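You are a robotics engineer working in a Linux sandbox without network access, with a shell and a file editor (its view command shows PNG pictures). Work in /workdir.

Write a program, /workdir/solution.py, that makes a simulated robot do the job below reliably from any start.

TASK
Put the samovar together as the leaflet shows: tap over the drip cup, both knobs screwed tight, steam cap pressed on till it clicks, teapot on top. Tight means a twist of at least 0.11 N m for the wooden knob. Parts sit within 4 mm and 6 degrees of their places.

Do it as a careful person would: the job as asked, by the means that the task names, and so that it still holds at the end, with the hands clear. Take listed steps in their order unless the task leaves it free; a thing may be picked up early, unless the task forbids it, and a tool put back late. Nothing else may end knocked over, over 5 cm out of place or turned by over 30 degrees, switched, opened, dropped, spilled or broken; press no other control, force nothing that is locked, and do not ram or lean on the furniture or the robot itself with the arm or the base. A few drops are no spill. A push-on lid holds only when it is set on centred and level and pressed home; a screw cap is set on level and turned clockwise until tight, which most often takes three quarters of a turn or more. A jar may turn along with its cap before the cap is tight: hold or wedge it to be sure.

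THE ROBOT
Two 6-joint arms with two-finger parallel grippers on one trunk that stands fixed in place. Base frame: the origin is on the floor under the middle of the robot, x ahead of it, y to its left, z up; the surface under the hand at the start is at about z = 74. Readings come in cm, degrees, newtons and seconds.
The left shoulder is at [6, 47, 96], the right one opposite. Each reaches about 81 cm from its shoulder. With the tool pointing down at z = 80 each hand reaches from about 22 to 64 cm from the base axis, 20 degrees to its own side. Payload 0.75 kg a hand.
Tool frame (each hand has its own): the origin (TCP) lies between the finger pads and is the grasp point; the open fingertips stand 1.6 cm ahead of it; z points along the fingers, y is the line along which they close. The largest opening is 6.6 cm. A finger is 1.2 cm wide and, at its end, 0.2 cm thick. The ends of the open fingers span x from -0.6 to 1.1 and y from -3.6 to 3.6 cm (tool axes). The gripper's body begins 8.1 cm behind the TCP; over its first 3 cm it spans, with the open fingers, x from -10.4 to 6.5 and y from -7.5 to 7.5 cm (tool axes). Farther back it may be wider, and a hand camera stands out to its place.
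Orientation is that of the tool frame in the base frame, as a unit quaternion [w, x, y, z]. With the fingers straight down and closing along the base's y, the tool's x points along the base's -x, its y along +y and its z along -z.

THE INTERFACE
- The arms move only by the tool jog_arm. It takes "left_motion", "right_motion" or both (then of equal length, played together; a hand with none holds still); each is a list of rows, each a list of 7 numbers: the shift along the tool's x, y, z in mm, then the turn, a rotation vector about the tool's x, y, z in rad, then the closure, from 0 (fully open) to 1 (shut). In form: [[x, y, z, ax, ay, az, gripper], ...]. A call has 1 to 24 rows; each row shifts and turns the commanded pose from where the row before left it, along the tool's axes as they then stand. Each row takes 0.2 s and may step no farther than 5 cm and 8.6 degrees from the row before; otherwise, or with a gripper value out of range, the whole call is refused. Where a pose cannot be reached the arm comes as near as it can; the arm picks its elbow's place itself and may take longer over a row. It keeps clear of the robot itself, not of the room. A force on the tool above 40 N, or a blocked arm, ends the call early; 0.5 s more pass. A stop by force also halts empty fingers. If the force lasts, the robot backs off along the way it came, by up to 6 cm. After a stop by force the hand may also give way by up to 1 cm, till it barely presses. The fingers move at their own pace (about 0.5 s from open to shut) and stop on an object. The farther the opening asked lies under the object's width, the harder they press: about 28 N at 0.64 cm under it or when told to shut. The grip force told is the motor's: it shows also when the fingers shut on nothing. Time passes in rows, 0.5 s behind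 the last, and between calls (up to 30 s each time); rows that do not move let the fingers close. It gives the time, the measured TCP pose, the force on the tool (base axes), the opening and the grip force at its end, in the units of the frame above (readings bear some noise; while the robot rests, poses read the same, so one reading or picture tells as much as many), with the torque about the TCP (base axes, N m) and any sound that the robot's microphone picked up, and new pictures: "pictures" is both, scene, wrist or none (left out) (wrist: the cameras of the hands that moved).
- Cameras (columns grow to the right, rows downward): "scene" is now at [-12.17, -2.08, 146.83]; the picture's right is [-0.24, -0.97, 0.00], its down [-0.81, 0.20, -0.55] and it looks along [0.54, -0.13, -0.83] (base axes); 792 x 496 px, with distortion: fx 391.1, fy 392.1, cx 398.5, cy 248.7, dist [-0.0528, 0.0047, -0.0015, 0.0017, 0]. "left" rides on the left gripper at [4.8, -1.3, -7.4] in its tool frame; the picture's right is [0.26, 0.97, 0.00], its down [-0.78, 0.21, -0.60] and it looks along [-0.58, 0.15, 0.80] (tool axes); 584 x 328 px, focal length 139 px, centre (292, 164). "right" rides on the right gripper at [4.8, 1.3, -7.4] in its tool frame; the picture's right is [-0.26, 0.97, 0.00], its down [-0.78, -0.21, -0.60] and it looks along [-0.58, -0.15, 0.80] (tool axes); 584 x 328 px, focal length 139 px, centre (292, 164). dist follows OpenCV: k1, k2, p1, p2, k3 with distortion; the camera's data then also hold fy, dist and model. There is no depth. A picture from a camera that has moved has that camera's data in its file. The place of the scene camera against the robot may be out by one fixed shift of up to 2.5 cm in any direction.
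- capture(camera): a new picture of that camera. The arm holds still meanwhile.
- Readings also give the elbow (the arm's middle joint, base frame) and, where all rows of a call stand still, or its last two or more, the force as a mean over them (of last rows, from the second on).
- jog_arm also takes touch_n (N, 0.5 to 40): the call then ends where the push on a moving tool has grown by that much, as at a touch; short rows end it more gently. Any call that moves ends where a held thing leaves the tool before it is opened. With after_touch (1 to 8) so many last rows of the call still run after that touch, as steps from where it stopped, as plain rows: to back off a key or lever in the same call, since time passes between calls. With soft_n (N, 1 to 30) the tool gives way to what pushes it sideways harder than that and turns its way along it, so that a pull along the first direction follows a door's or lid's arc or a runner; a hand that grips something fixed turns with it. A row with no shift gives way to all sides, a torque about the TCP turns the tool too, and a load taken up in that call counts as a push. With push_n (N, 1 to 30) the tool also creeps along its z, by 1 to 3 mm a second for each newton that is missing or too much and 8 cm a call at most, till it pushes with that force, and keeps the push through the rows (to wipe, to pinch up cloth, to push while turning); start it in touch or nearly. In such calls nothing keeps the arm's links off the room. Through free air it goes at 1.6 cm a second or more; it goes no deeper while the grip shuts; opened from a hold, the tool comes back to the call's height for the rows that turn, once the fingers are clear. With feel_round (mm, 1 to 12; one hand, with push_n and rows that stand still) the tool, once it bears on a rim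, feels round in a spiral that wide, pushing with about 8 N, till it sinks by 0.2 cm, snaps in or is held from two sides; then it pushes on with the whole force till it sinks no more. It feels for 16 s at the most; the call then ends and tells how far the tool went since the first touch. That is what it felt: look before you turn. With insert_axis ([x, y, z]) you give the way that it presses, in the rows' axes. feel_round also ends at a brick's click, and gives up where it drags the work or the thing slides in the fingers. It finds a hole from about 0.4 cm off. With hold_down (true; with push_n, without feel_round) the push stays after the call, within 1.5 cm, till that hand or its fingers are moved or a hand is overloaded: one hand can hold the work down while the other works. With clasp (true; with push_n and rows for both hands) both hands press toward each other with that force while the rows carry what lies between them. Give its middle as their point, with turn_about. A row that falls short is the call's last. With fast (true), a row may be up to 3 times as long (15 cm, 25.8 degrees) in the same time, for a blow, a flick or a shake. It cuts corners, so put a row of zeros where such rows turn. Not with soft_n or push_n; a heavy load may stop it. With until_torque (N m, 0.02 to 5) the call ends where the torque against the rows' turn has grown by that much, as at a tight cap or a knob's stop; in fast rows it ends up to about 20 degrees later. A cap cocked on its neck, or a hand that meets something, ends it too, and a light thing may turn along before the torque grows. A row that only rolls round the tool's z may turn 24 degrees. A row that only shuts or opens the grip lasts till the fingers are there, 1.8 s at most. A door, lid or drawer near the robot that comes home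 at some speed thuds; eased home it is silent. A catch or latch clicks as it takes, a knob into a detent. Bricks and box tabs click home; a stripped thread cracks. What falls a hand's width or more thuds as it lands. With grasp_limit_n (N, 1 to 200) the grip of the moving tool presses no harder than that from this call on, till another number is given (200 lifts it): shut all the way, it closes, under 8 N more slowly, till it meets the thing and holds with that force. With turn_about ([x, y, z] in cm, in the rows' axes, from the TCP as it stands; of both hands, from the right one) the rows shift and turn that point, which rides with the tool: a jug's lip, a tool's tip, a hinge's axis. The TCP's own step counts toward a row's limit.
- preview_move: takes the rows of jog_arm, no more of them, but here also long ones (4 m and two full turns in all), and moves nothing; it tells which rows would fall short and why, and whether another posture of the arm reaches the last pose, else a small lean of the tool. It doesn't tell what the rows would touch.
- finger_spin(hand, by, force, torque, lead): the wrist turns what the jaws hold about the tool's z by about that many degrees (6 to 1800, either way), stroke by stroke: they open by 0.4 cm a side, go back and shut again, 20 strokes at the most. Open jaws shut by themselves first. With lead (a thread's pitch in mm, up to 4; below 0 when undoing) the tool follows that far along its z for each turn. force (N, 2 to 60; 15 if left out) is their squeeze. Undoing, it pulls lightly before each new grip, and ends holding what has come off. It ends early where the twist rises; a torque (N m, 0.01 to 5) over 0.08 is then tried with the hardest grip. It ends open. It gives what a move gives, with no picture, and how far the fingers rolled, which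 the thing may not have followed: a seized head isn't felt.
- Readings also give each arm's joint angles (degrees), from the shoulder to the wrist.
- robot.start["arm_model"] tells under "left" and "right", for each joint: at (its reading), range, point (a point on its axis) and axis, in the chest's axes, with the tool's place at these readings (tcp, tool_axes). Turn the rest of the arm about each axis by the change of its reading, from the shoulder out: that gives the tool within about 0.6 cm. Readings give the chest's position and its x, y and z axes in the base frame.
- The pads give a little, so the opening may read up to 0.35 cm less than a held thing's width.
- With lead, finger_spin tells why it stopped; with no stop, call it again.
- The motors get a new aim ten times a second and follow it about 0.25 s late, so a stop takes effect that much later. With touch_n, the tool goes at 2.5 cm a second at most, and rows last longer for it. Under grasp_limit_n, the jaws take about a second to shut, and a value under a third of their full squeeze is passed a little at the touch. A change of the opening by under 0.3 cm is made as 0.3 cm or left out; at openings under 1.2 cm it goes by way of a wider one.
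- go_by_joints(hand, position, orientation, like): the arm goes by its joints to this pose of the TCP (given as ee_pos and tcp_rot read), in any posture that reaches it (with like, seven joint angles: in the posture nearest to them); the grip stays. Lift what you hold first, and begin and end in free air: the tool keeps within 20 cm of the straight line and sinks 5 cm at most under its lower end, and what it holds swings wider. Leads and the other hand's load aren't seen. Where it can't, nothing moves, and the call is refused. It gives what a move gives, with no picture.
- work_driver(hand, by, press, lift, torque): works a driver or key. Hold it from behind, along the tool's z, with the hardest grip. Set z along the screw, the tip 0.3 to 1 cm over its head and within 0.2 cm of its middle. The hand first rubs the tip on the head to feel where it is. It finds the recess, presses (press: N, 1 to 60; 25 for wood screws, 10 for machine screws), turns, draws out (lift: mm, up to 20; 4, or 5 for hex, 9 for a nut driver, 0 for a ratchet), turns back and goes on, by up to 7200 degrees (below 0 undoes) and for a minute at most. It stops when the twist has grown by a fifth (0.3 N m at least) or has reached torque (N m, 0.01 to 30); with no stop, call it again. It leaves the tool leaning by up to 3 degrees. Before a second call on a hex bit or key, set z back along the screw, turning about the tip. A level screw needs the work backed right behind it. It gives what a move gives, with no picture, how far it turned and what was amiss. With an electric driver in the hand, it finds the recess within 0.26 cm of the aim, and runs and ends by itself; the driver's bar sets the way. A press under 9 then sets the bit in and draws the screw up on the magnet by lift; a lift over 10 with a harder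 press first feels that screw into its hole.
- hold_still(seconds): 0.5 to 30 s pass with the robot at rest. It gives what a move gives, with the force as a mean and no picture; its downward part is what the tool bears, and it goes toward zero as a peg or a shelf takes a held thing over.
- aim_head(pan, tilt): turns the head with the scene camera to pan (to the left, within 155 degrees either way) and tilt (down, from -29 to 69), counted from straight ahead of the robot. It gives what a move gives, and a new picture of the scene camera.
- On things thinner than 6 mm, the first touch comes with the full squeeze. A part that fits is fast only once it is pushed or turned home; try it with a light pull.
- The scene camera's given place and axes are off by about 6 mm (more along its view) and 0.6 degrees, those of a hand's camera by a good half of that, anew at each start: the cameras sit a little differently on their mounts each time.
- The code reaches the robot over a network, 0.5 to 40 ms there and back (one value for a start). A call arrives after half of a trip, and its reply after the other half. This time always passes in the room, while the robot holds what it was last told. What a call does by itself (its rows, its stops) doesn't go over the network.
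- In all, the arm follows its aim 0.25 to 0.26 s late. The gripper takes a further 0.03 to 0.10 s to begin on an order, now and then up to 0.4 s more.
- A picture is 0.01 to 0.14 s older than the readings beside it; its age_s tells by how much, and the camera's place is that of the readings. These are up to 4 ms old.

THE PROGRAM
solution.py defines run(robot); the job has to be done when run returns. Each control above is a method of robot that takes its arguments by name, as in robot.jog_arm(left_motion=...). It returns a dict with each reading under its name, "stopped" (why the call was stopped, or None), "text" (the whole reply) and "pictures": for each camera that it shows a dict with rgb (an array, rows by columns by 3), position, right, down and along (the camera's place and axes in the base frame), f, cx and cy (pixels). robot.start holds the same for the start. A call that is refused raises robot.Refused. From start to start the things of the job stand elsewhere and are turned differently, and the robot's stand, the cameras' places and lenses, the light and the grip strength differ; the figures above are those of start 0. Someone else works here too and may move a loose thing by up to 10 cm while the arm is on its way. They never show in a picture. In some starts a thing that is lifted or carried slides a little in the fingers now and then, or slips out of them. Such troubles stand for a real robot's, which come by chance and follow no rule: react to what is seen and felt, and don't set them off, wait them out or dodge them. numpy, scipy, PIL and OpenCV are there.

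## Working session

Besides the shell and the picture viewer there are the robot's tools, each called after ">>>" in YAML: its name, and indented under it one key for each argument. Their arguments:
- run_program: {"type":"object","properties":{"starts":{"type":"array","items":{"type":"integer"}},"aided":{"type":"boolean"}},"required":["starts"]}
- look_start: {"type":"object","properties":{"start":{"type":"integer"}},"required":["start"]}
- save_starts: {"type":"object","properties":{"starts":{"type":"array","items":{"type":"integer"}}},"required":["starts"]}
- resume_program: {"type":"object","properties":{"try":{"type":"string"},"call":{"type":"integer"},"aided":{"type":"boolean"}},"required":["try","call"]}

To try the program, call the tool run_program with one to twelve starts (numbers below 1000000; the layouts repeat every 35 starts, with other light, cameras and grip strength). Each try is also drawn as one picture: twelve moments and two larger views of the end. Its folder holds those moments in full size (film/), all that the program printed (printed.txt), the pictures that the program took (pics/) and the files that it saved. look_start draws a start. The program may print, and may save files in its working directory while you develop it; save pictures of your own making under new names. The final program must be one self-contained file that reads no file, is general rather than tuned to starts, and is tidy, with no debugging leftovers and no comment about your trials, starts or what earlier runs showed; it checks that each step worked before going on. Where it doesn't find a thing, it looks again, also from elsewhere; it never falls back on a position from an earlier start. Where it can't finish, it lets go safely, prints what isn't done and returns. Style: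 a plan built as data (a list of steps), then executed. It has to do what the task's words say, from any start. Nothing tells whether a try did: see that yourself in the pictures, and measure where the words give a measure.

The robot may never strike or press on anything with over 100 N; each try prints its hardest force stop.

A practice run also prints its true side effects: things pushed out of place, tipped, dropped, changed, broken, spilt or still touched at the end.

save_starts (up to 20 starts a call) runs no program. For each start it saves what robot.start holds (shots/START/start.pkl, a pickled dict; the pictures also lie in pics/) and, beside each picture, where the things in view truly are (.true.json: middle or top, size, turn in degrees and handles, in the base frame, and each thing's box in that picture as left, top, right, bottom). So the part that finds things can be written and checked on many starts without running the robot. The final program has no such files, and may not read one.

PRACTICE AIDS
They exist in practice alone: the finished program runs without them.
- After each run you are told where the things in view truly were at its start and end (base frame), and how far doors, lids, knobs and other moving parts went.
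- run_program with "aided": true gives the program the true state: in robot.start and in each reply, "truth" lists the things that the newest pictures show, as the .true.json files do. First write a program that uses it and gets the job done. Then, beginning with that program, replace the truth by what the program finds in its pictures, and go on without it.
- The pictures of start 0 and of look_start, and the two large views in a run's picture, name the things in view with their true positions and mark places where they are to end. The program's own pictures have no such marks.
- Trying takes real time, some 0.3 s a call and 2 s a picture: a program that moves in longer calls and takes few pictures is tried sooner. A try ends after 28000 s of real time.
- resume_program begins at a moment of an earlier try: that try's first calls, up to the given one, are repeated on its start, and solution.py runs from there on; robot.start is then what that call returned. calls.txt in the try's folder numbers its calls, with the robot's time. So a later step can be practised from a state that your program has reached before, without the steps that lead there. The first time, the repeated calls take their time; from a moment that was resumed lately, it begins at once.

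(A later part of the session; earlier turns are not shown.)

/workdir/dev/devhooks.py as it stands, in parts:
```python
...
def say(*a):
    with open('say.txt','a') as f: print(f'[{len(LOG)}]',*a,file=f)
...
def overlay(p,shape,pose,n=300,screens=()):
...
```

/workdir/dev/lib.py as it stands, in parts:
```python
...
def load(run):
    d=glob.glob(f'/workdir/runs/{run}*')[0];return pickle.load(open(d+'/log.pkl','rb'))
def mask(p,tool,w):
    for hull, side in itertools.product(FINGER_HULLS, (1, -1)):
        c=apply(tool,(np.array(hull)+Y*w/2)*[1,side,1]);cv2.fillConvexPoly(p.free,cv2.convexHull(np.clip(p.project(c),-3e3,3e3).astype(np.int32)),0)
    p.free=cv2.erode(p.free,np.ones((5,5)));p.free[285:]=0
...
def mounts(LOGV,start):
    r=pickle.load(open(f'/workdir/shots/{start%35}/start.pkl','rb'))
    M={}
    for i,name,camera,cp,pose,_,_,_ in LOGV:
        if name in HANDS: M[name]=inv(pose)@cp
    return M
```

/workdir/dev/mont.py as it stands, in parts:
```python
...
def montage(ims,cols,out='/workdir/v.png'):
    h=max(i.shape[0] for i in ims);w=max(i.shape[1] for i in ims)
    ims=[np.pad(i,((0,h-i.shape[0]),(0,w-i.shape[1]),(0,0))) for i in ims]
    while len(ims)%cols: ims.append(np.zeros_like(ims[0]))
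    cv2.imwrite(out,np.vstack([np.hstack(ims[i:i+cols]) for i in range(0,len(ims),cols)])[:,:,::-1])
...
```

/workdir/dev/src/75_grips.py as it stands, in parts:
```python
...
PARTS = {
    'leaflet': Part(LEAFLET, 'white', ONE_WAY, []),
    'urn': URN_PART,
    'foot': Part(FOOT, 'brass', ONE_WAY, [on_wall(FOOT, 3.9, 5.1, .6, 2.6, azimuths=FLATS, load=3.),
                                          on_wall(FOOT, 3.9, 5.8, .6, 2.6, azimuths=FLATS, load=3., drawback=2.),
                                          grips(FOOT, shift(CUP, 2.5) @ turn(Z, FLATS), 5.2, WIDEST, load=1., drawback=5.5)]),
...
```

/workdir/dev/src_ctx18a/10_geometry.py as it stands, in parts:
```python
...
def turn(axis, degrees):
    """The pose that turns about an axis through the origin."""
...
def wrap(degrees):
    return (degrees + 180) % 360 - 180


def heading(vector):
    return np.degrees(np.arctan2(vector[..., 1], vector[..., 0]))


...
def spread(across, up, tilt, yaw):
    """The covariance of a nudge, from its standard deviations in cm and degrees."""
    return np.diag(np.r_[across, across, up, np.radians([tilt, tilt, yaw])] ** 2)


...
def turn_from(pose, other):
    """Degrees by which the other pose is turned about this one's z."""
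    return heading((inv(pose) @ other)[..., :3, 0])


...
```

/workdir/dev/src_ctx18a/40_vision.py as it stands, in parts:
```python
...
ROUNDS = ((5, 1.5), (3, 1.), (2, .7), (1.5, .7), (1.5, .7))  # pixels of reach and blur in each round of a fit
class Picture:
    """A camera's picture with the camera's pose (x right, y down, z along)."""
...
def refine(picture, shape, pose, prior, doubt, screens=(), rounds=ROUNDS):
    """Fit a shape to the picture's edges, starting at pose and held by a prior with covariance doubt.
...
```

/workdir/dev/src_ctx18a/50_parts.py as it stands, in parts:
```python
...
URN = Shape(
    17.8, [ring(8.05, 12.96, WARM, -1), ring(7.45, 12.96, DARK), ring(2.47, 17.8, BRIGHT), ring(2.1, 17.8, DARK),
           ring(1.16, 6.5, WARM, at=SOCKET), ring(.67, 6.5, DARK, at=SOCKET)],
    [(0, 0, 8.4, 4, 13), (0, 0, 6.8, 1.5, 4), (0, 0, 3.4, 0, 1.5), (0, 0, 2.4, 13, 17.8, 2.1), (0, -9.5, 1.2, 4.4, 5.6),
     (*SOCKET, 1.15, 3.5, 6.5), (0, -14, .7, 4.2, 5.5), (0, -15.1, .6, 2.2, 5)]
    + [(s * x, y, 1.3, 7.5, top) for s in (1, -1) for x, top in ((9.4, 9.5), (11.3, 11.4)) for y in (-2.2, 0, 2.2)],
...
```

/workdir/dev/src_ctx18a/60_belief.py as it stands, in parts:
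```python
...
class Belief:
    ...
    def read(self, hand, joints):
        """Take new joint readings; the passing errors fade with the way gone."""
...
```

```bash
cd /workdir/dev; cat paper.py; cat pp.sh; echo; cat paper2.py | head -40; cat p2.sh; for r in /workdir/runs/*_start{43,113,183,218,253}; do echo $r $(grep -m3 "SLIDE foot" $r/say.txt 2>/dev/null| cut -c1-130); done
```

```text
exec(open('lib.py').read())
import time
def say(*a): pass
def checkpoint(*a): pass
class Fake:
    def __init__(s,n): s.start=pickle.load(open(f'/workdir/shots/{n}/start.pkl','rb'))
class B(Builder):
    def carry(s,name,leg):
        s.log.append(f"{name[-4:] if 'lid' not in name else name[0]+'lid'}{leg.hand[0].upper()}{'' if leg.final else '~'}")
        s.belief.enter(name,inv(s.belief.pose(STEPS[name].onto))@leg.goal if leg.final else leg.goal,np.eye(6)*1e-6,STEPS[name].onto if leg.final else None)
        if leg.final:
            s.fastened.append(name)
            if PARTS[name].turns==ANY_TURN: s.belief.offsets[name]=shift(STEPS[name].seat)
    def drag(s,name,leg): s.log.append(f'slide-{name}');s.belief.enter(name,leg.goal,np.eye(6)*1e-6)
    def park(s,h): pass
    def look(s,*a): pass
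    def overlook(s,*a): pass
import json
for n in map(int,sys.argv[1:]):
    t0=time.time();w=B(Fake(n));w.log=[];k=0;T={}
    for f in sorted(glob.glob(f'/workdir/shots/{n}/pics/*.true.json')):
        d=json.load(open(f));d=d if isinstance(d,list) else next(v for v in d.values() if isinstance(v,list))
        for t in d: T[t['name']+str(t['centre'])]=t
    for t in T.values():
        m=TN.get(t['name'])
        if m=='knob': m=('first knob','second knob')[k];k+=1
        if m: w.belief.enter(m,tpose(t),np.eye(6)*1e-6);w.known.append(m)
        elif t['name']=='leaflet': w.belief.enter('leaflet',shift(t['centre'][:2],74)@turn(Z,t['yaw']),np.eye(6)*1e-6);w.known.append('leaflet')
    if w.missing(): print(n,'missing',w.missing());continue
    x=w.belief.pose('key block')[0,3]-11;w.table=np.array([[x,-62],[90,-62],[90,62],[x,62]],float)
    try:
        for st in PLAN: w.do(st)
        print(n,'OK',len(w.log),*[l for l in w.log if '~' in l or 'slide' in l],f'{time.time()-t0:.0f}s',flush=True)
    except Trouble as e: print(n,'FAIL',e,*w.log,flush=True)
export OMP_NUM_THREADS=1 OPENBLAS_NUM_THREADS=1; (python3 paper.py $1 $(seq 0 2 34) > /tmp/p0 2>/tmp/e0 & python3 paper.py $1 $(seq 1 2 34) > /tmp/p1 2>/tmp/e1; wait); sort -n /tmp/p0 /tmp/p1 | cut -c1-330; tail -n 4 /tmp/e0 /tmp/e1

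s=open('paper.py').read()
s=s.replace("    def carry(s,name,leg):\n","""    def carry(s,name,leg):
        h=leg.hand;a=solve(h,raised(s.belief.pose(name)@leg.grip,3));b=solve(h,raised(leg.goal@leg.grip,2.5+STEPS[name].depth*leg.final))
        s.belief.joints[h]=a;s.belief.enter(name,inv(leg.grip),np.eye(6)*1e-6,h);s.reply={h+'_width':leg.grips.width}
        def tr(way):
            J=np.vstack(way);P=chain(h,J)[-1]@inv(leg.grip);d=norm(np.diff(P[:,:3,3],axis=0),axis=1)
            R.append((name,MSG[-1],P[:,2,3].max()-max(P[0,2,3],P[-1,2,3]),d.sum()/max(norm(P[0,:3,3]-P[-1,:3,3]),10),max(lean(p) for p in P)-max(lean(P[0]),lean(P[-1])),time.process_time()-t,s.table_margins(P[:,None,:3,3]).min(),P[:,:3,3]))
        s.arms[h].travel=tr;t=time.process_time();s.go_alone(h,b)
""").replace("def say(*a): pass\n","MSG=[];R=[]\ndef say(*a): MSG.append(' '.join(map(str,a)).strip())\n")
exec(s)
pickle.dump(R,open(f'/tmp/R{sys.argv[1]}.pkl','wb'))
export OMP_NUM_THREADS=1 OPENBLAS_NUM_THREADS=1; (python3 paper2.py $(seq 0 6 34) > /tmp/p0 2>/tmp/e0 & python3 paper2.py $(seq 3 6 34) > /tmp/p1 2>/tmp/e1; wait); sort -n /tmp/p0 /tmp/p1 | cut -c1-130; tail -n 4 /tmp/e0 /tmp/e1
python3 - <<'P'
import pickle,numpy as np,collections
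R=pickle.load(open('/tmp/R0.pkl','rb'))+pickle.load(open('/tmp/R3.pkl','rb'))
for n in dict.fromkeys(r[0] for r in R):
    q=[r for r in R if r[0]==n];A=np.array([r[2:7] for r in q])
    print(n,dict(collections.Counter(r[1][-5:] for r in q)),'over,detour,lean,cpu,margin mean',A.mean(0).round(1),'max',A.max(0).round(1)[:4],A.min(0)[4].round())
P
/workdir/runs/022_start43
/workdir/runs/027_start113 [210] SLIDE foot left cost 0.4 True [58.67 11.41 73.95] yaw 123 -> [38. 10. 73.95] yaw 93 tilt 20
/workdir/runs/035_start183 [261] SLIDE foot left cost 0.4 True [58.57 11.7 73.99] yaw 123 -> [39. 10. 73.99] yaw 93 tilt 20
/workdir/runs/036_start183 [263] SLIDE foot left cost 0.3 True [58.49 11.7 73.95] yaw 123 -> [38. 10. 73.95] yaw 93 tilt 20
/workdir/runs/038_start183 [256] SLIDE foot left cost 0.4 True [58.63 11.72 73.95] yaw 123 -> [39. 10. 73.95] yaw 93 tilt 20
/workdir/runs/040_start218 [272] SLIDE foot left cost 0.4 True [58.66 11.7 73.95] yaw 123 -> [39. 12. 73.95] yaw 108 tilt 20
/workdir/runs/057_start253 [282] SLIDE foot left cost 0.4 True [58.58 11.65 73.95] yaw 123 -> [39. 10. 73.95] yaw 93 tilt 20
```

```bash
cd /workdir/dev; grep -n -E "STEP tap key" /workdir/runs/062_start287/say.txt | head -2; awk -F'[][]' '$2>=305 && $2<=352' /workdir/runs/062_start287/say.txt | grep -v -E "spot (foot|ring|crown|teapot|key block|first|second|steam|ash|grate|urn)|turn " | cut -c1-220 | head -60
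```

```text
444:[270] STEP tap key t 457.6
510:[317] STEP tap key t 523.4
[305]   upset? 0.30900654046889114 TRUE z [79.4, 97.2] c [33.2, 1.0, 88.3] tilt 0 yaw -81.0 belief-err [-0.02 -0.06 -0.03]
[306]       dip 0.2 0.01 F 0.8
[307]       dip 0.4 0.28 F 0.58
[307]   down [-0.03  0.03  0.7  -0.2   0.05  0.03]
[309] SOUND heard: thud
[309]   opened [-0.08  0.17 -0.1   0.22 -0.03  0.03]
[311]     spot tap key     BAD d20 sh0.21 n65/64 sur5.5 [0.34 0.31 0.01] [-1.2  1.6 -1.1] true-fit [-0.49  0.69 -9.04] yaw -121 tilt 73
[311]     spot tap key     BAD d20 sh0.20 n58/64 sur1.8 [ 0.08  0.23 -0.  ] [ -0.8   0.5 -19.2] true-fit [-0.23  0.77 -9.03] yaw -103 tilt 73
[311] UNCONFIRMED tap key
[315]     spot tap key     BAD d74 sh0.18 n68/68 sur1.9 [-0.09 -0.33 -0.03] [ 0.8 -0.4  0.7] true-fit [ 0.81 -1.63 -8.98] yaw -109 tilt 73
[315]     spot tap key     BAD d74 sh0.30 n65/68 sur6.3 [-0.36  0.07 -0.11] [-0.3 -1.5 43.8] true-fit [ 1.08 -2.03 -8.9 ] yaw -152 tilt 73
[315] TROUBLE the tap key is not where it was left
[317] STEP tap key t 523.4
[318]    find tap key
[318]     locate 0.51 0.19 [25.88 -4.13 74.  ]
[318]     locate -1.00 0.00 None
[318]     locate 0.53 0.33 [29.94 -2.34 74.44]
[321]    find tap key
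[321]     locate -1.00 0.00 None
[321]     locate -1.00 0.00 None
[321]     locate -1.00 0.00 None
[324]    find tap key
[324]     locate -1.00 0.00 None
[324]     locate -1.00 0.00 None
[324]     locate -1.00 0.00 None
[328]    find tap key
[328]     locate -1.00 0.00 None
[328]     locate -1.00 0.00 None
[328]     locate -1.00 0.00 None
[331]    find tap key
[331]     locate -1.00 0.00 None
[331]     locate -1.00 0.00 None
[331]     locate -1.00 0.00 None
[335]    find tap key
[335]     locate -1.00 0.00 None
[335]     locate -1.00 0.00 None
[335]     locate -1.00 0.00 None
[339]    find tap key
[339]     locate -1.00 0.00 None
[339]     locate -1.00 0.00 None
[339]     locate -1.00 0.00 None
[343]    find tap key
[343]     locate -1.00 0.00 None
[343]     locate -1.00 0.00 None
[343]     locate -1.00 0.00 None
[346]    find tap key
[346]     locate 0.86 0.59 [27.76 -3.2  74.  ]
[346]     locate -1.00 0.00 None
[346]     locate -1.00 0.00 None
[346]     spot tap key     ok  d35 sh0.33 n59/56 sur0.2 [ 0.11 -0.13 -0.  ] [-0.  -0.1  5.2] true-fit [-2.35  1.01  0.48] yaw -77 tilt 73
[346] TROUBLE no way leads the tap key to its seat
[350]     spot tap key     BAD d84 sh0.15 n93/92 sur0.2 [-0.05  0.06 -0.01] [ 0.  -0.   1.3] true-fit [-2.3   0.95  0.49] yaw -77 tilt 73
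[350] STEP tap key t 612.8
[350] TROUBLE no way leads the tap key to its seat
[352] STEP tap key t 617.1
[352] TROUBLE no way leads the tap key to its seat
```

```bash
cd /workdir/dev; cat src/88_approach.py
```

```text
# ---------------------------------------------------------------- approach

POKES = np.array([(0, 0)] * 2 + [turn(Z, angle)[:2, 0] * .27 for angle in (0, 180, 60, 240, 120, 300)]
                 + [turn(Z, angle)[:2, 0] * .48 for angle in range(30, 390, 60)])
THREAD, PITCH = .6, .1  # cm that a knob goes down while it is screwed on, and in one turn
TIPPING = 1.7  # N on the tap that begin to tip the urn
UNSEEN = .28  # the share of its marks under which the urn is taken to be tipped
SUNK = .11  # cm by which a knob on its stud lies lower than on the stud's tip


class Approach:
    """A held part on its way down into a seat that is depth deep, at a place in the frame of what it goes onto."""

    def __init__(self, rig, hand, name, onto, place, depth):
        self.rig, self.belief, self.arm = rig, rig.belief, rig.arms[hand]
        self.name, self.onto, self.place, self.depth = name, onto, place, depth
        self.gives_way = bool(onto) and STEPS[name].finish == 'drop'
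        self.run_up = 1.2 if self.gives_way else .5

    @property
    def goal(self):
        return self.belief.pose(self.onto) @ self.place

    @property
    def height(self):
        return self.belief.pose(self.name)[2, 3] - self.goal[2, 3]

    def tool(self, height, aside=(0, 0)):
        """The tool's pose that has the part so high over its goal."""
        return shift(aside, height) @ self.goal @ inv(self.belief.offsets[self.name])

    def settle(self, tool, across, up):
        self.arm.settle(tool, self.belief.offsets[self.name][:3, 3], across, up)
        say('  settled', between(self.goal, self.belief.pose(self.name)) * [1, 1, 1, 57, 57, 57], true_gap(self.rig, self.name))  #dev

    def watch(self, creep):
        """Look, and insist that a place on the table is still free, or else that part and foot are where they are believed."""
        shows = self.rig.watch(self.arm.hand, self.name, creep)
        if not self.onto:
            if gaps_to(self.name, self.goal[None], self.rig.things([self.name]))[0] < .5:
                raise Trouble(f'the place for the {self.name} is taken')
        elif not shows:
            raise Trouble(f'the {self.name} does not hang as it was taken')
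        elif self.rig.foot_astray():
            raise Trouble('the foot has moved')

    def hover(self):
        self.arm.glide(self.tool(self.depth + self.run_up + .5))
        self.watch(.03)

    def aim(self, aside=(0, 0), across=.07):
        """Come to where a dip leads to the seat's mouth, or so far aside from it."""
        start = self.arm.before_dip(self.tool(self.depth - .12, aside), self.run_up + .12)
        self.arm.glide(start)
        self.settle(start, across, .2)

    def poke(self, aside, deep=.5):
        """Let the part down till it is so deep inside the seat, or on its rim. False: it pushed a seat that gives way."""
        self.aim(aside)
        free = self.arm.dip(self.height - self.depth + deep, TIPPING if self.gives_way else 6.)
        say('  poke', aside, free, between(self.goal, self.belief.pose(self.name)) * [1, 1, 1, 57, 57, 57], true_gap(self.rig, self.name))  #dev
        return free or not self.gives_way

    def find_mouth(self):
        """Poke round about, short of the seat's bottom, till the part sinks past the rim; returns how far aside that was."""
        deep, steady = min(.5, self.depth - .24), True
        for count, aside in enumerate(POKES):
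            if count % 3 == 0 or not steady:
                self.hover()
            steady = self.poke(aside, deep)
            say(f'  sunk {self.depth - self.height:.2f}')  #dev
            if not steady:
                self.belief.loosen(self.onto, spread(.08, .02, .2, 2))
            elif self.depth - self.height > .66 * deep:
                return aside
        raise Trouble(f'the {self.name} does not go in')

    def upset(self):
        """Whether the seat has gone down under the part, so that what bears it no longer shows where it stood."""
        share = self.rig.spot(self.rig.picture(self.arm.hand), self.onto, PARTS[self.onto].shape)
        say('  upset?', share, true_gap(self.rig, self.onto))  #dev
        return share is not None and share < UNSEEN

    def insert(self):
        """Lower the part till it is nearly home; a ledge on the way is taken as a second mouth."""
        for _ in range(3):
            aside = self.find_mouth()
            for _ in range(int(2.5 * self.depth)):
                if self.height > .85:
                    self.arm.glide(self.tool(max(self.height - .7, .7 if self.gives_way else .5), aside), free=False)
            if self.gives_way and self.upset():
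                self.arm.glide(self.tool(self.depth + self.run_up, aside), pace=.15, free=False)
                self.belief.loosen(self.onto, spread(.15, .02, .2, 6))
                self.belief.loosen(self.name, self.rig.play(self.name, .3, 3))
            elif self.height < 1:
                return
            else:
                self.depth = self.height
        raise Trouble(f'the {self.name} sticks')

    def set_down(self, height, centred):
        """Bring the part to so high over its goal; where its seat will not centre it, the arm has to."""
        if self.depth:
            self.insert()
        else:
            self.hover()
            self.aim(across=.3)
        if self.onto and PARTS[self.name].shape.radius > SMALL:
            self.watch(.03)
            if lean(inv(self.goal) @ self.belief.pose(self.name)) > 6 or self.height > 1.2:
                raise Trouble(f'the {self.name} has caught on its seat')
        if centred:
            self.settle(self.tool(height), .07, .1)
        else:
            self.arm.dip(self.height - height, resistance=3)

    def hooked(self):
        """Whether the lid comes along when the knob is lifted a little; if so, both are set down again."""
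        lid, down = self.belief.pose(self.onto), self.arm.tool
        self.arm.glide(raised(down, .9), free=False)
        picture = self.rig.picture(self.arm.hand)
        lifted = refine(picture, LID, raised(lid, .2), lid, spread(.2, .4, 3, 2), self.rig.things([self.onto]))[0]
        say('  hooked?', ((lifted - lid) @ self.place)[2, 3], self.arm.tool[2, 3] - down[2, 3], true_gap(self.rig, self.onto))  #dev
        if ((lifted - lid) @ self.place)[2, 3] < .35:
            return False
        self.arm.glide(raised(down, -.1), free=False)
        return True

    def catch_thread(self):
        """Set a knob on its stud. It is on if it sinks deeper than it did beside the hole, or if it holds the lid."""
        self.hover()
        sideways, outward = unit(self.arm.tool[:2, 1]), self.goal[:2, 3] - self.belief.pose(self.onto)[:2, 3]
        self.poke(np.copysign(.6, sideways @ outward) * sideways)
        self.belief.gauge(self.name, self.onto, self.belief.pose(self.name)[:3, 3], Z, self.depth - self.height, .02)
        on_tip = self.arm.joints
        for aside in POKES:
            if self.hooked():
                return
            self.hover()
            self.poke(aside)
            say(f'  sunk {self.belief.tool(self.arm.hand, on_tip)[0][2, 3] - self.arm.tool[2, 3]:.2f}')  #dev
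            if self.belief.tool(self.arm.hand, on_tip)[0][2, 3] - self.arm.tool[2, 3] > SUNK:
                return
        raise Trouble(f'the {self.name} does not find its stud')
```

```bash
cd /workdir/dev; awk -F'[][]' '$2>=270 && $2<=309' /workdir/runs/062_start287/say.txt | grep -v -E "spot (foot|ring|crown|teapot|key block|first|second|steam|ash|grate)|turn " | cut -c1-200 | head -60; echo; grep -h "upset?" /workdir/runs/0{51,57,60,62}_*/say.txt | awk '{printf "%.2f/%s ", $3, $13}'
```

```text
[270]     spot urn         ok  d27 sh0.61 n247/246 sur0.2 [-0.01 -0.07 -0.19] [-0.5 -0.  -0.2] true-fit [0.07 0.07 0.04] yaw 1 tilt 0
[270]   placed urn [ 0.1   0.13  0.05  0.14 -0.24 -0.1 ] TRUE z [79.4, 97.2] c [33.2, 1.0, 88.3] tilt 0 yaw -81.0 belief-err [-0.03 -0.03  0.01]
[270]   yaw doubt urn 0.8217283800493819
[270]   misfit urn [-0.12  0.12  0.05  0.26  0.11 -0.1 ] TRUE z [79.4, 97.2] c [33.2, 1.0, 88.3] tilt 0 yaw -81.0 belief-err [-0.03 -0.03  0.01]
[270]   aside 0.12030293774886285
[270] STEP tap key t 457.6
[270] LEG tap key left cost 1.9 True [43. 46. 74.] -> [25. -0. 83.] yaw 98 lean 0 tilt 0
[274]     spot tap key     ok  d20 sh0.67 n80/80 sur0.3 [ 0.01 -0.04  0.03] [-0.2  0.2 -0.7] true-fit [-0.08  0.12 -0.09] yaw -179 tilt 0
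[276]     spot tap key     ok  d17 sh0.62 n84/84 sur0.7 [-0.03 -0.01  0.03] [-0.3  0.4  0.5] true-fit [-0.04  0.1  -0.1 ] yaw 180 tilt 0
[277]       inch [-0.11  0.07  0.07 -0.12 -0.33  0.64] want [ 0.12 -0.35  0.39  0.   -0.25 -0.46] got [ 0.18 -0.28  0.31 -0.03 -0.34 -0.12]
[278]   pick tap key left miss [ 0.07 -0.03 -0.01 -0.    0.   -0.  ] [ -1.56  21.16 117.14   0.66  41.5   54.46] TRUE z [74.0, 80.3] c [42.5, 46.3, 77.1] tilt 0 yaw -52.0 belief-err [ 0.07 -0.09  0.06
[280]   width 0.48
[283]     spot tap key     BAD d14 sh0.41 n41/42 sur0.2 [ 0.06 -0.04  0.04] [ 0.   0.  -0.1] true-fit [-0.18  0.08 -0.06] yaw -180 tilt 0
[283]     spot tap key     BAD d14 sh0.44 n42/42 sur0.2 [ 0.11 -0.11  0.09] [-1.3 -1.2  0. ] true-fit [-0.21  0.17 -0.11] yaw -180 tilt 0
[283]   in hand [-0.15  0.01  0.04 -0.11 -0.19  0.  ] TRUE z [77.1, 83.4] c [42.5, 46.2, 80.3] tilt 0 yaw -52.0 belief-err [ 0.1  -0.06  0.02]
[283]   safe way True
[286]     spot urn         ok  d26 sh0.46 n231/232 sur0.5 [-0.03 -0.11 -0.  ] [-0.6 -0.2  0.1] true-fit [0.09 0.17 0.04] yaw 0 tilt 0
[286]     spot tap key     BAD d14 sh0.36 n43/42 sur0.1 [-0.01 -0.03  0.03] [-0.3  0.3 -0.1] true-fit [ 0.01 -0.06  0.01] yaw 180 tilt 0
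[286]     spot tap key     BAD d14 sh0.37 n43/42 sur0.2 [-0.03  0.    0.2 ] [-0.   0.3 -0.2] true-fit [ 0.03 -0.09 -0.16] yaw 180 tilt 0
[288]     spot urn         ok  d26 sh0.49 n152/218 sur2.0 [ 0.03  0.16 -0.04] [ 0.1  0.  15. ] true-fit [-0.01 -0.07  0.07] yaw -15 tilt 0
[288]     spot tap key     ok  d14 sh0.49 n43/42 sur0.4 [-0.03 -0.06  0.02] [-0.2  0.7 -0.2] true-fit [0.05 0.08 0.02] yaw 180 tilt 1
[290]       inch [ 0.18 -0.14 -0.1  -0.25 -0.26 -0.13] want [ 0.13  0.11  0.    0.   -0.47  0.22] got [ 0.15  0.21 -0.05  0.   -0.63  0.68]
[291]       inch [-0.05  0.06  0.07  0.17 -0.08  0.4 ] want [ 0.    0.    0.    0.    0.17 -0.35] got [-0.   -0.01  0.23  0.01  0.01 -0.41]
[291]   settled [ 0.11 -0.19  3.38 -1.27 -0.35  0.  ] TRUE z [86.9, 93.2] c [25.8, -3.4, 90.0] tilt 1 yaw -67.0 belief-err [-0.02 -0.12 -0.02]
[292]       dip 0.2 0.33 F 0.39
[293]       dip 0.4 0.33 F -0.24
[294]       dip 0.6 0.42 F 0.54
[295]       dip 0.8 0.82 F -0.75
[296]       dip 1.0 0.86 F 0.07
[297]       dip 1.2 1.27 F -0.03
[298]       dip 1.4 1.34 F -0.4
[299]       dip 1.6 1.53 F 0.34
[299]   poke [0. 0.] True [-0.03  0.06  1.84 -0.07  0.06  0.02] TRUE z [85.4, 91.6] c [25.7, -3.2, 88.5] tilt 0 yaw -67.0 belief-err [-0.06 -0.07 -0.06]
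[299]   sunk 0.51
[305]     spot urn         BAD d23 sh0.31 n51/60 sur0.1 [-0.01 -0.02  0.01] [-0.1  0.1  0.5] true-fit [0.03 0.07 0.03] yaw -15 tilt 0
[305]   upset? 0.30900654046889114 TRUE z [79.4, 97.2] c [33.2, 1.0, 88.3] tilt 0 yaw -81.0 belief-err [-0.02 -0.06 -0.03]
[306]       dip 0.2 0.01 F 0.8
[307]       dip 0.4 0.28 F 0.58
[307]   down [-0.03  0.03  0.7  -0.2   0.05  0.03]
[309] SOUND heard: thud
[309]   opened [-0.08  0.17 -0.1   0.22 -0.03  0.03]

0.41/0 0.47/0 0.60/0 0.51/0 0.58/0 0.61/0 0.33/0 0.58/0 0.71/0 0.68/0 0.52/0 0.52/0 0.50/0 0.50/0 0.47/0 0.43/0 0.46/0 0.51/0 0.56/0 0.49/0 0.55/0 0.36/0 0.46/0 0.50/0 0.51/0 0.51/0 0.23/9 0.21/9 0.28/6 0.58/0 0.58/0 0.74/0 0.55/0 0.49/0 0.56/0 0.54/0 0.61/0 0.51/0 0.55/0 0.31/0 0.49/0 0.58/0 0.45/0 0.58/0 0.46/0 0.45/0 0.52/0 0.90/0 
```

```bash
cd /workdir/dev; sed -n '/^def likely_poses/,$p' src/40_vision.py; grep -n "def fits_better" -B1 -A12 src/*.py | head -40; cat > t_.py <<'E'
import glob,re
import numpy as np
for f in sorted(glob.glob('/workdir/runs/0[456][0-9]_start*/say.txt')):
    if int(f.split('/')[3][:3]) not in (40,43,51,57,60,62): continue
    step=''
    for l in open(f):
        if 'STEP' in l: step=l.split('STEP')[1].split(' t ')[0]
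        m=re.match(r'\[(\d+)\]\s+spot (urn|ring lid|teapot)\s+ok\s+(d\d+ sh\S+ n\S+) sur\S+ \[(.*?)\] \[(.*?)\] true-fit \[(.*?)\] yaw (\S+) tilt (\S+)',l)
        if m:
            j=float(m.group(5).split()[2]);e=float(m.group(7))
            if abs(j)>5 and abs(e)>5 and abs(e)<170: print(f.split('/')[3],step,m.group(1),m.group(2),m.group(3),j,e,m.group(8))
E
python3 t_.py
```

```text
def likely_poses(picture, shape, prior, doubt, screens):
    """Where to start fits of a shape: at its prior, and where a search leads if that is in much doubt."""
    pixel = norm(prior[:3, 3] + prior[:3, 2] * shape.height - picture.pose[:3, 3]) / picture.focal[0]
    span, swing = 2.8 * np.sqrt(np.linalg.eigvalsh(doubt[:3, :3])[-1]), 2.3 * np.sqrt(doubt[5, 5])
    pitch = min(5 * pixel / max(shape.radius, 1), .25)
    if span < 3 * pixel and swing < pitch:
        return [prior]
    yaws = np.degrees(np.arange(-int(swing / pitch), int(swing / pitch) + 1) * pitch)
    return [prior] + search(picture, shape, prior, span, yaws, screens, (-.9, 0, .9) if span > 1.5 else (0,), 4)
src/40_vision.py-151-
src/40_vision.py:152:def fits_better(picture, shape, pose, other, screens):
src/40_vision.py-153-    """Whether plainly more of a shape's marks show when it is turned as in one pose than as in the other."""
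src/40_vision.py-154-    shares, counts = zip(*(refine(picture, shape, start, start, spread(.15, .15, .5, .05), screens, ROUNDS[1:])[2:] for start in (pose, other)))
src/40_vision.py-155-    return (shares[0] - shares[1]) * min(counts) > 6
src/40_vision.py-156-
src/40_vision.py-157-
src/40_vision.py-158-def search(picture, shape, guess, span, yaws=(0,), screens=(), depths=(-.9, 0, .9), count=5):
src/40_vision.py-159-    """The best few poses of a shape among shifts across the view within span of guess, turns and depths."""
src/40_vision.py-160-    sight = guess[:3, 3] + shape.height * guess[:3, 2] - picture.pose[:3, 3]
src/40_vision.py-161-    pitch = 1.6 * norm(sight) / picture.focal[0]
src/40_vision.py-162-    steps = np.arange(-np.ceil(span / pitch), np.ceil(span / pitch) + 1) * pitch
src/40_vision.py-163-    across = unit(np.cross(picture.pose[:3, 1], sight))
src/40_vision.py-164-    shifts = (steps[:, None, None] * across + steps[:, None] * np.cross(unit(sight), across)).reshape(-1, 3)
040_start214  first knob 456 teapot d47 sh0.71 n87/97 -15.8 16.0 0
040_start217  grate 197 teapot d32 sh0.67 n110/113 8.1 -8.0 0
043_start229  foot 7 urn d42 sh0.47 n124/134 -10.2 11.0 0
043_start229  grate 241 urn d51 sh0.49 n24/24 9.9 -7.0 0
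051_start238  urn 260 teapot d57 sh0.68 n169/170 6.5 -6.0 0
051_start239  foot 178 teapot d58 sh0.54 n147/151 6.8 -6.0 0
051_start239  steam cap 685 teapot d59 sh0.68 n74/82 16.7 -16.0 0
057_start250  urn 310 urn d27 sh0.59 n253/265 -8.1 8.0 0
057_start252  tap key 298 teapot d56 sh0.71 n142/138 5.2 -9.0 0
057_start256  foot 10 urn d39 sh0.76 n183/184 -5.9 7.0 0
060_start271  tap key 536 urn d26 sh0.46 n174/222 9.1 -12.0 0
062_start285  urn 336 urn d28 sh0.63 n260/300 -15.2 15.0 0
062_start287  tap key 288 urn d26 sh0.49 n152/218 15.0 -15.0 0
062_start289  teapot 907 teapot d100 sh0.39 n171/159 -9.2 53.0 106
062_start289  teapot 947 teapot d100 sh0.40 n170/158 -8.5 52.0 106
062_start289  teapot 948 teapot d100 sh0.47 n169/167 -5.2 59.0 106
062_start291  foot 7 urn d41 sh0.75 n243/236 -6.2 6.0 0
062_start294  urn 348 urn d30 sh0.74 n267/276 6.4 -7.0 0
```

```bash
cd /workdir/dev; sed -n '20,150p' src/40_vision.py; sed -n '/^def urn_outline/,/^KEY /p;/^URN/,+9p' src/50_parts.py | head -60; cat views.py
```

```text
        self.blurred, self.camera = {}, None

    def project(self, points):
        local = (points - self.pose[:3, 3]) @ self.pose[:3, :3]
        flat = local[..., :2] / np.maximum(local[..., 2:], .05)
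        if self.dist.any():
            k1, k2, p1, p2, k3 = self.dist
            x, y = np.moveaxis(np.clip(flat, -2, 2), -1, 0)
            square = x * x + y * y
            gain = 1 + square * (k1 + square * (k2 + square * k3))
            flat = np.stack([x * gain + 2 * p1 * x * y + p2 * (square + 2 * x * x),
                             y * gain + 2 * p2 * x * y + p1 * (square + 2 * y * y)], -1)
        return flat * self.focal + self.centre - .5

    def on_level(self, pixels, z):
        """Where the rays through pixels meet the level z."""
        pixels = np.asarray(pixels, float).reshape(-1, 1, 2)
        flat = cv2.undistortPoints((pixels + .5 - self.centre) / self.focal, np.eye(3), self.dist)[:, 0]
        rays = np.c_[flat, np.ones(len(flat))] @ self.pose[:3, :3].T
        return self.pose[:3, 3] + rays * (z - self.pose[2, 3]) / np.minimum(rays[:, 2:], -1e-3)

    def sees(self, pixels):
        height, width = self.free.shape
        column, row = np.moveaxis(np.rint(np.clip(pixels, -9, 9999)).astype(int), -1, 0)
        inside = (column > 1) & (column < width - 2) & (row > 1) & (row < height - 2)
        return inside & (self.free[row * inside, column * inside] > 0)

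    def colours(self, pixels, blur):
        if blur not in self.blurred:
            self.blurred[blur] = cv2.GaussianBlur(self.rgb, (0, 0), blur)
        grid = pixels.reshape(-1, pixels.shape[-2], 2).astype(np.float32)
        pieces = [cv2.remap(self.blurred[blur], grid[i:i + 30000], None, cv2.INTER_LINEAR,
                            borderMode=cv2.BORDER_REPLICATE) for i in range(0, len(grid), 30000)]
        return np.vstack(pieces).reshape(pixels.shape[:-1] + (3,))

    def response(self, pixels, normals, tints, blur):
        """How strongly the picture shows each mark at pixels (mark, trial, 2)."""
        reach = normals[:, None] * max(blur, .9)
        weights = TINTS[tints][:, None]
        inner, outer = ((self.colours(pixels + sign * reach, blur) * weights).sum(-1) for sign in (-1, 1))
        out = np.where(tints[:, None] == EITHER, abs(inner - outer), inner - outer)
        thin = tints >= LINE
        if thin.any():
            inner, middle, outer = ((self.colours(pixels[thin] + k * reach[thin], blur) * weights[thin]).sum(-1)
                                    for k in (-1.7, 0, 1.7))
            out[thin] = (inner + outer - 2 * middle - .5 * abs(inner - outer)) * blur * 1.5
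        return out


def placed_marks(picture, shape, pose, screens=()):
    """A shape's marks that should show: base points, pixels, outward normals in the picture and tints."""
    eye = apply(inv(pose), picture.pose[None, :3, 3])[0]
    marks = shape.marks(eye)
    marks = marks[((eye - marks[:, :3]) * marks[:, 9:12]).sum(1) >= 0]
    marks = marks[~hidden(marks[:, :3], eye, shape.opaque)]
    points = apply(pose, marks[:, :3])
    pixels = picture.project(points)
    keep = picture.sees(pixels)
    for other, other_pose in screens:
        back = inv(other_pose)
        keep &= ~hidden(apply(back, points), apply(back, picture.pose[None, :3, 3])[0], other.screen)
    marks, points, pixels = marks[keep], points[keep], pixels[keep]
    tangents, outward = (picture.project(points + .02 * marks[:, k:k + 3] @ pose[:3, :3].T) - pixels for k in (3, 6))
    normals = unit(tangents[:, ::-1] * [1, -1])
    normals *= np.where((normals * outward).sum(1) < 0, -1, 1)[:, None]
    return points, pixels, normals, marks[:, 12].astype(int)


def edge_offsets(picture, pixels, normals, tints, reach, blur):
    """How far along its normal each mark's edge lies, in pixels, and how plain it is (0 to 1)."""
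    trials = np.arange(-reach - .5, reach + .6, .5)
    strength = picture.response(pixels[:, None] + normals[:, None] * trials[:, None], normals, tints, blur)
    peak = (strength[:, 1:-1] >= strength[:, :-2]) & (strength[:, 1:-1] > strength[:, 2:])
    merit = np.where(peak, strength[:, 1:-1], 0) * np.exp(-(trials[1:-1] / reach) ** 2)
    best = merit.argmax(1) + 1
    before, top, after = (strength[np.arange(len(best)), best + k] for k in (-1, 0, 1))
    offsets = trials[best] + .25 * np.clip((before - after) / np.minimum(before - 2 * top + after, -1e-6), -2, 2)
    return offsets, np.clip((top - 3) / 9, 0, 1) * (merit.max(1) > 0)


def pixel_slopes(picture, points, normals, origin):
    """How each mark moves along its normal for a nudge of the part about origin."""
    pixels = picture.project(points)
    slopes = np.stack([((picture.project(points + .01 * axis) - pixels) * normals).sum(1) / .01
                       for axis in np.eye(3)], 1)
    return np.hstack([slopes, np.cross(points - origin, slopes)])


def refine(picture, shape, pose, prior, doubt, screens=(), rounds=ROUNDS):
    """Fit a shape to the picture's edges, starting at pose and held by a prior with covariance doubt.

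    Returns the pose, the picture's information about it, the share of marks found and their number.
    """
    stiffness = inv(doubt)
    for reach, blur in rounds:
        points, pixels, normals, tints = placed_marks(picture, shape, pose, screens)
        if len(points) < 8:
            return pose, np.zeros((6, 6)), 0., 0
        offsets, plain = edge_offsets(picture, pixels, normals, tints, reach, blur)
        slopes = pixel_slopes(picture, points, normals, pose[:3, 3])
        pull, step, misses = between(pose, prior), np.zeros(6), offsets * .4
        for _ in range(5):
            weights = plain / (1 + (misses / (.3 * reach)) ** 2) ** 2 / (.5 + .1 * reach ** 2)
            information = slopes.T * weights @ slopes
            step = np.linalg.solve(information + stiffness, slopes.T * weights @ offsets + stiffness @ pull)
            misses = offsets - slopes @ step
        pose = nudge(pose, step)
    found = plain * np.exp(-(misses / .8) ** 2)
    return pose, information, found.mean(), len(points)


def best_turn(picture, shape, pose, swing, screens=()):
    """The pose, turned about its own axis by up to swing degrees, whose marks show best, and whether plainly so."""
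    def votes_for(turned):
        _, pixels, normals, tints = placed_marks(picture, shape, turned, screens)
        return (np.tanh(picture.response(pixels[:, None], normals, tints, .7) / 15) - .25).sum() if len(pixels) else 0

    yaws = np.arange(-swing, swing, 1.2)
    votes = np.array([votes_for(turned) for turned in pose @ turn(Z, yaws)])
    best = yaws[votes.argmax()]
    return pose @ turn(Z, best), votes.max() > max(7, votes[abs(wrap(yaws - best)) > 4].max() + 5)


def best_fitted_turn(picture, shape, pose, screens):
    """The best of the fits that start from turns about the shape's own axis, and whether it is plainly the best."""
    fits = [refine(picture, shape, start, start, spread(.15, .15, .5, 2), screens, ROUNDS[1:4])
            for start in pose @ turn(Z, range(-16, 17, 4))]
    poses, merits = np.array([fit[0] for fit in fits]), np.array([seen * (share - .3) for _, _, share, seen in fits])
    best = poses[merits.argmax()]
    return best, merits.max() > merits[abs(turn_from(best, poses)) > 3].max(initial=0) + 4

def urn_outline(eye):
    handles = [rod([s * 11.63, -2.2, 10.47], [s * 11.63, 2.2, 10.47], .87, WARM, eye) for s in (1, -1)]
    pipes = [rod([0, y0, z0], [0, y1, z1], .5, WARM, eye) for y0, z0, y1, z1 in ((-8.6, 5, -10.8, 5), (-15.1, 4, -15.2, 2.4))]
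    return handles + pipes + [outline([(1.08, 3.7), (1.14, 6.3)], WARM, eye, shift(SOCKET, 0), ends=False)]


def key_outline(eye):
    bow = [(.8, 3.05), (1.6, 4.33), (1.46, 5.64), (0, 6.3)]
    rows = [outline([(.45, 0), (.6, 2.4), (.9, 2.45), (.9, 2.75)], WARM, eye)]
    for side, face, ((x0, z0), (x1, z1)) in itertools.product((1, -1), (Y, -Y), zip(bow, bow[1:])):
        start, end = np.array([side * x0, 0, z0]) + .27 * face, np.array([side * x1, 0, z1]) + .27 * face
        rim = unit(np.array([side * (z1 - z0), 0, x0 - x1]))
        if (eye - start) @ rim * ((eye - start) @ face) < 0:
            rows.append(line(start, end, rim + face, WARM, pitch=.25))
    return rows


def knob_outline(eye):
    rows = outline([(1., 0), (1., 1.15), (1.22, 1.6), (1.23, 3.02), (.66, 3.55)], BROWN, eye)
    rows[rows[:, 2] < .1, 12] = WARM
    return [rows]


def stud_outlines(eye, knobs):
    return [KNOB.marks(eye - (*at, 1)) + np.r_[at, 1, [0] * 10] if at in knobs
            else outline([(.29, 1.), (.29, 1.75)], COOL, eye, shift(at, 0)) for at in STUDS]


def lid_pins(knobs=(), rings=()):
    """What shows the lid's turn, with or without its rings: the nipple, and the studs or the knobs that sit on them."""
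    opaque = LID.opaque + [(*at, radius, low + 1, high + 1) for at in knobs for _, _, radius, low, high in KNOB.opaque]
    return Shape(LID.height, [*rings, LID.edges[-1]], LID.solid, opaque, lambda eye: stud_outlines(eye, knobs))


def teapot_outline(eye):
    body = [(2.8, .3), (3.6, 1.2), (4.27, 2.4), (4.6, 3.8), (4.46, 5), (3.83, 6.1), (3.48, 6.8)]
    spout = [(5, 3.78, .68), (5.96, 4.5, .55), (6.31, 6.18, .45), (7.3, 7.45, .45)]
    handle = [(-4.6, 5.95, .43), (-5.69, 6.52, .43), (-7.06, 5.68, .43), (-6.93, 4.3, .43)]
    rows = np.vstack([rod([x0, 0, z0], [x1, 0, z1], radius, BRIGHT, eye)
                      for bends in (spout, handle) for (x0, z0, radius), (x1, z1, _) in zip(bends, bends[1:])])
    behind = hidden(rows[:, :3], eye, [(0, 0, 2.75, 5, 7.9), (0, 0, 3.8, 2, 6.1)])
    return [outline(body, BRIGHT, eye, ends=False), rows[~behind]]


FOOT = Shape(
    6.2, plate_edges() + [ring(4.25, 6.2, WARM, -1), ring(4.2, 6.2, BRIGHT, 1), ring(3.6, 6.2, DARK),
                          ring(2.66, 3.02, WARM, at=CUP)],
    [(0, 0, 4.25, 3.8, 6.2, 3.55), (0, 0, 4.25, 1.7, 3.8, 2.8), (0, 0, 6.3, 0, 1.7), (0, -8, 2.4, .8, 1.4),
     (0, -11.5, 2.4, .8, 1.4), (*CUP, 2.7, 0, 3.1)] + [(x, y, 2.2, 0, 1.7) for x in (-4.4, 4.4) for y in (-4.4, 4.4)],
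    opaque=[(0, 0, 3.4, 1.8, 6.1), (0, 0, 4.1, 1.8, 5.5), (*CUP, 2.3, 1.5, 2.8)])
PAN = Shape(
    2., [ring(2.6, 2, BRIGHT), ring(2.39, 2, DARK), ring(.53, 2, BRIGHT)],
    [(0, 0, 2.6, 0, 2, 2.35), (0, 0, 2.6, 0, .25), (0, 0, .55, 0, 2)], screen=[(0, 0, 2.7, 0, 2)])
GRATE = Shape(
    2.8, [ring(3.35, .3, DARK, -1), ring(3.35, 0, DARK, 1)],
    [(0, 0, 3.35, 0, .35), (0, 0, .6, 0, 2.8)], opaque=[(0, 0, .7, 0, 2.8)])
URN = Shape(
URN = Shape(
    17.8, [ring(8.05, 12.96, WARM, -1), ring(7.45, 12.96, DARK), ring(2.47, 17.8, BRIGHT), ring(2.1, 17.8, DARK),
    17.8, [ring(8.05, 12.96, WARM, -1), ring(7.45, 12.96, DARK), ring(2.47, 17.8, BRIGHT), ring(2.1, 17.8, DARK),
# views.py RUN call[:name] ... : raw picture (call) or overlay (call:name)
exec(open('lib.py').read())
L,V=load(sys.argv[1]);ims=[]
for a in sys.argv[2:]:
    i,_,n=a.partition(':');i=int(i)
    vs=[v for v in V if v[0]==i and (not n or v[1].startswith(n) or v[1].endswith(n))]
    r=L[i-1][2];h=vs[0][2].split()[0] if vs else list(r['pictures'])[0]
    if not n:
        im=r['pictures'][h]['rgb'];im=np.clip(255*(im/255.)**.75,0,255).astype(np.uint8);ims+=[cv2.resize(im[:300,0:300],(300,300)),im[:300,284:584]] if h!='scene' else [im[100:400,100:400],im[100:400,400:700]];continue
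    _,name,camera,cp,pose,others,good,share=vs[-1];p=Picture(r['pictures'][h],cp)
    if h in mounts(V,0):
        M=mounts(V,0);mask(p,cp@inv(M[h]),r[h+'_width'])
    im=overlay(p,PARTS[name].shape,pose,300,[(PARTS[n].shape,g) for n,g in others]);cv2.putText(im,f'{i} {name} {share:.2f}',(2,12),0,.45,(255,255,255));ims.append(im)
montage(ims,4)
```

```bash
cd /workdir/dev; sed -n '/^URN = /,+8p' src/50_parts.py; cat > t_.py <<'E'
exec(open('lib.py').read())
ims=[]
for run,i in (('062_start287',286),('062_start287',288),('062_start285',336),('060_start271',536),('062_start294',348),('057_start250',310)):
    L,V=load(run);v=[v for v in V if v[0]==i and v[1]=='urn'][0];r=L[i-1][2];h=v[2].split()[0]
    _,name,camera,cp,pose,others,good,share=v;p=Picture(r['pictures'][h],cp);M=mounts(V,0);mask(p,cp@inv(M[h]),r[h+'_width'])
    sc=[(PARTS[n].shape,g) for n,g in others]
    im=overlay(p,URN,pose,420,sc);cv2.putText(im,f'{run} {i} {share:.2f}',(2,12),0,.45,(255,255,255));ims.append(im)
    t=[t for t in r['truth'] if 'urn' in t['name']][0];true=pose@turn(Z,wrap(t['yaw']-heading(pose[:3,0])))
    fits=[refine(p,URN,s,s,spread(.15,.15,.5,2),sc,ROUNDS[1:4]) for s in true@turn(Z,range(-16,17,4))]
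    print(run,i,[(round(turn_from(true,f[0])),round(f[2],2),f[3],round(f[3]*(f[2]-.3))) for f in fits].__repr__().replace('np.float64',''))
    del L,V
montage(ims,3)
E
python3 t_.py
```

```text
URN = Shape(
    17.8, [ring(8.05, 12.96, WARM, -1), ring(7.45, 12.96, DARK), ring(2.47, 17.8, BRIGHT), ring(2.1, 17.8, DARK),
           ring(1.16, 6.5, WARM, at=SOCKET), ring(.67, 6.5, DARK, at=SOCKET)],
    [(0, 0, 8.4, 4, 13), (0, 0, 6.8, 1.5, 4), (0, 0, 3.4, 0, 1.5), (0, 0, 2.4, 13, 17.8, 2.1), (0, -9.5, 1.2, 4.4, 5.6),
     (*SOCKET, 1.15, 3.5, 6.5), (0, -14, .7, 4.2, 5.5), (0, -15.1, .6, 2.2, 5)]
    + [(s * x, y, 1.3, 7.5, top) for s in (1, -1) for x, top in ((9.4, 9.5), (11.3, 11.4)) for y in (-2.2, 0, 2.2)],
    opaque=[(0, 0, 2.05, 3, 17.7), (0, 0, 7.3, 2, 12.8), (0, 0, 8., 5, 11.5)],
    outlines=urn_outline)
KEY = Shape(
062_start287 286 [(-16, (0.3), 250, 1), (-12, (0.33), 250, 6), (-8, (0.33), 250, 7), (-4, (0.36), 243, 14), (0, (0.46), 231, 36), (3, (0.4), 210, 21), (8, (0.43), 176, 22), (12, (0.44), 170, 24), (16, (0.45), 165, 25)]
062_start287 288 [(-15, (0.32), 233, 5), (-12, (0.35), 234, 12), (-8, (0.33), 236, 8), (-4, (0.36), 229, 14), (0, (0.45), 215, 33), (3, (0.4), 201, 21), (8, (0.49), 157, 29), (12, (0.49), 152, 29), (16, (0.52), 145, 32)]
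062_start285 336 [(-16, (0.62), 257, 82), (-13, (0.6), 267, 79), (-9, (0.58), 281, 77), (-5, (0.56), 289, 75), (1, (0.55), 304, 77), (3, (0.54), 305, 72), (8, (0.52), 309, 69), (12, (0.51), 315, 67), (15, (0.52), 315, 68)]
060_start271 536 [(-16, (0.33), 235, 7), (-13, (0.33), 237, 8), (-8, (0.37), 238, 17), (-4, (0.36), 234, 14), (0, (0.4), 224, 24), (5, (0.42), 202, 24), (8, (0.43), 175, 24), (12, (0.48), 165, 30), (15, (0.46), 163, 26)]
062_start294 348 [(-16, (0.64), 292, 101), (-12, (0.65), 291, 102), (-7, (0.67), 292, 108), (-5, (0.68), 290, 109), (1, (0.72), 291, 121), (4, (0.71), 290, 118), (7, (0.72), 287, 120), (12, (0.71), 281, 115), (16, (0.7), 278, 111)]
057_start250 310 [(-16, (0.6), 232, 69), (-11, (0.58), 247, 69), (-8, (0.58), 256, 73), (-4, (0.56), 263, 69), (-1, (0.58), 269, 76), (4, (0.53), 276, 62), (8, (0.51), 280, 59), (12, (0.51), 281, 59), (15, (0.5), 283, 57)]
```

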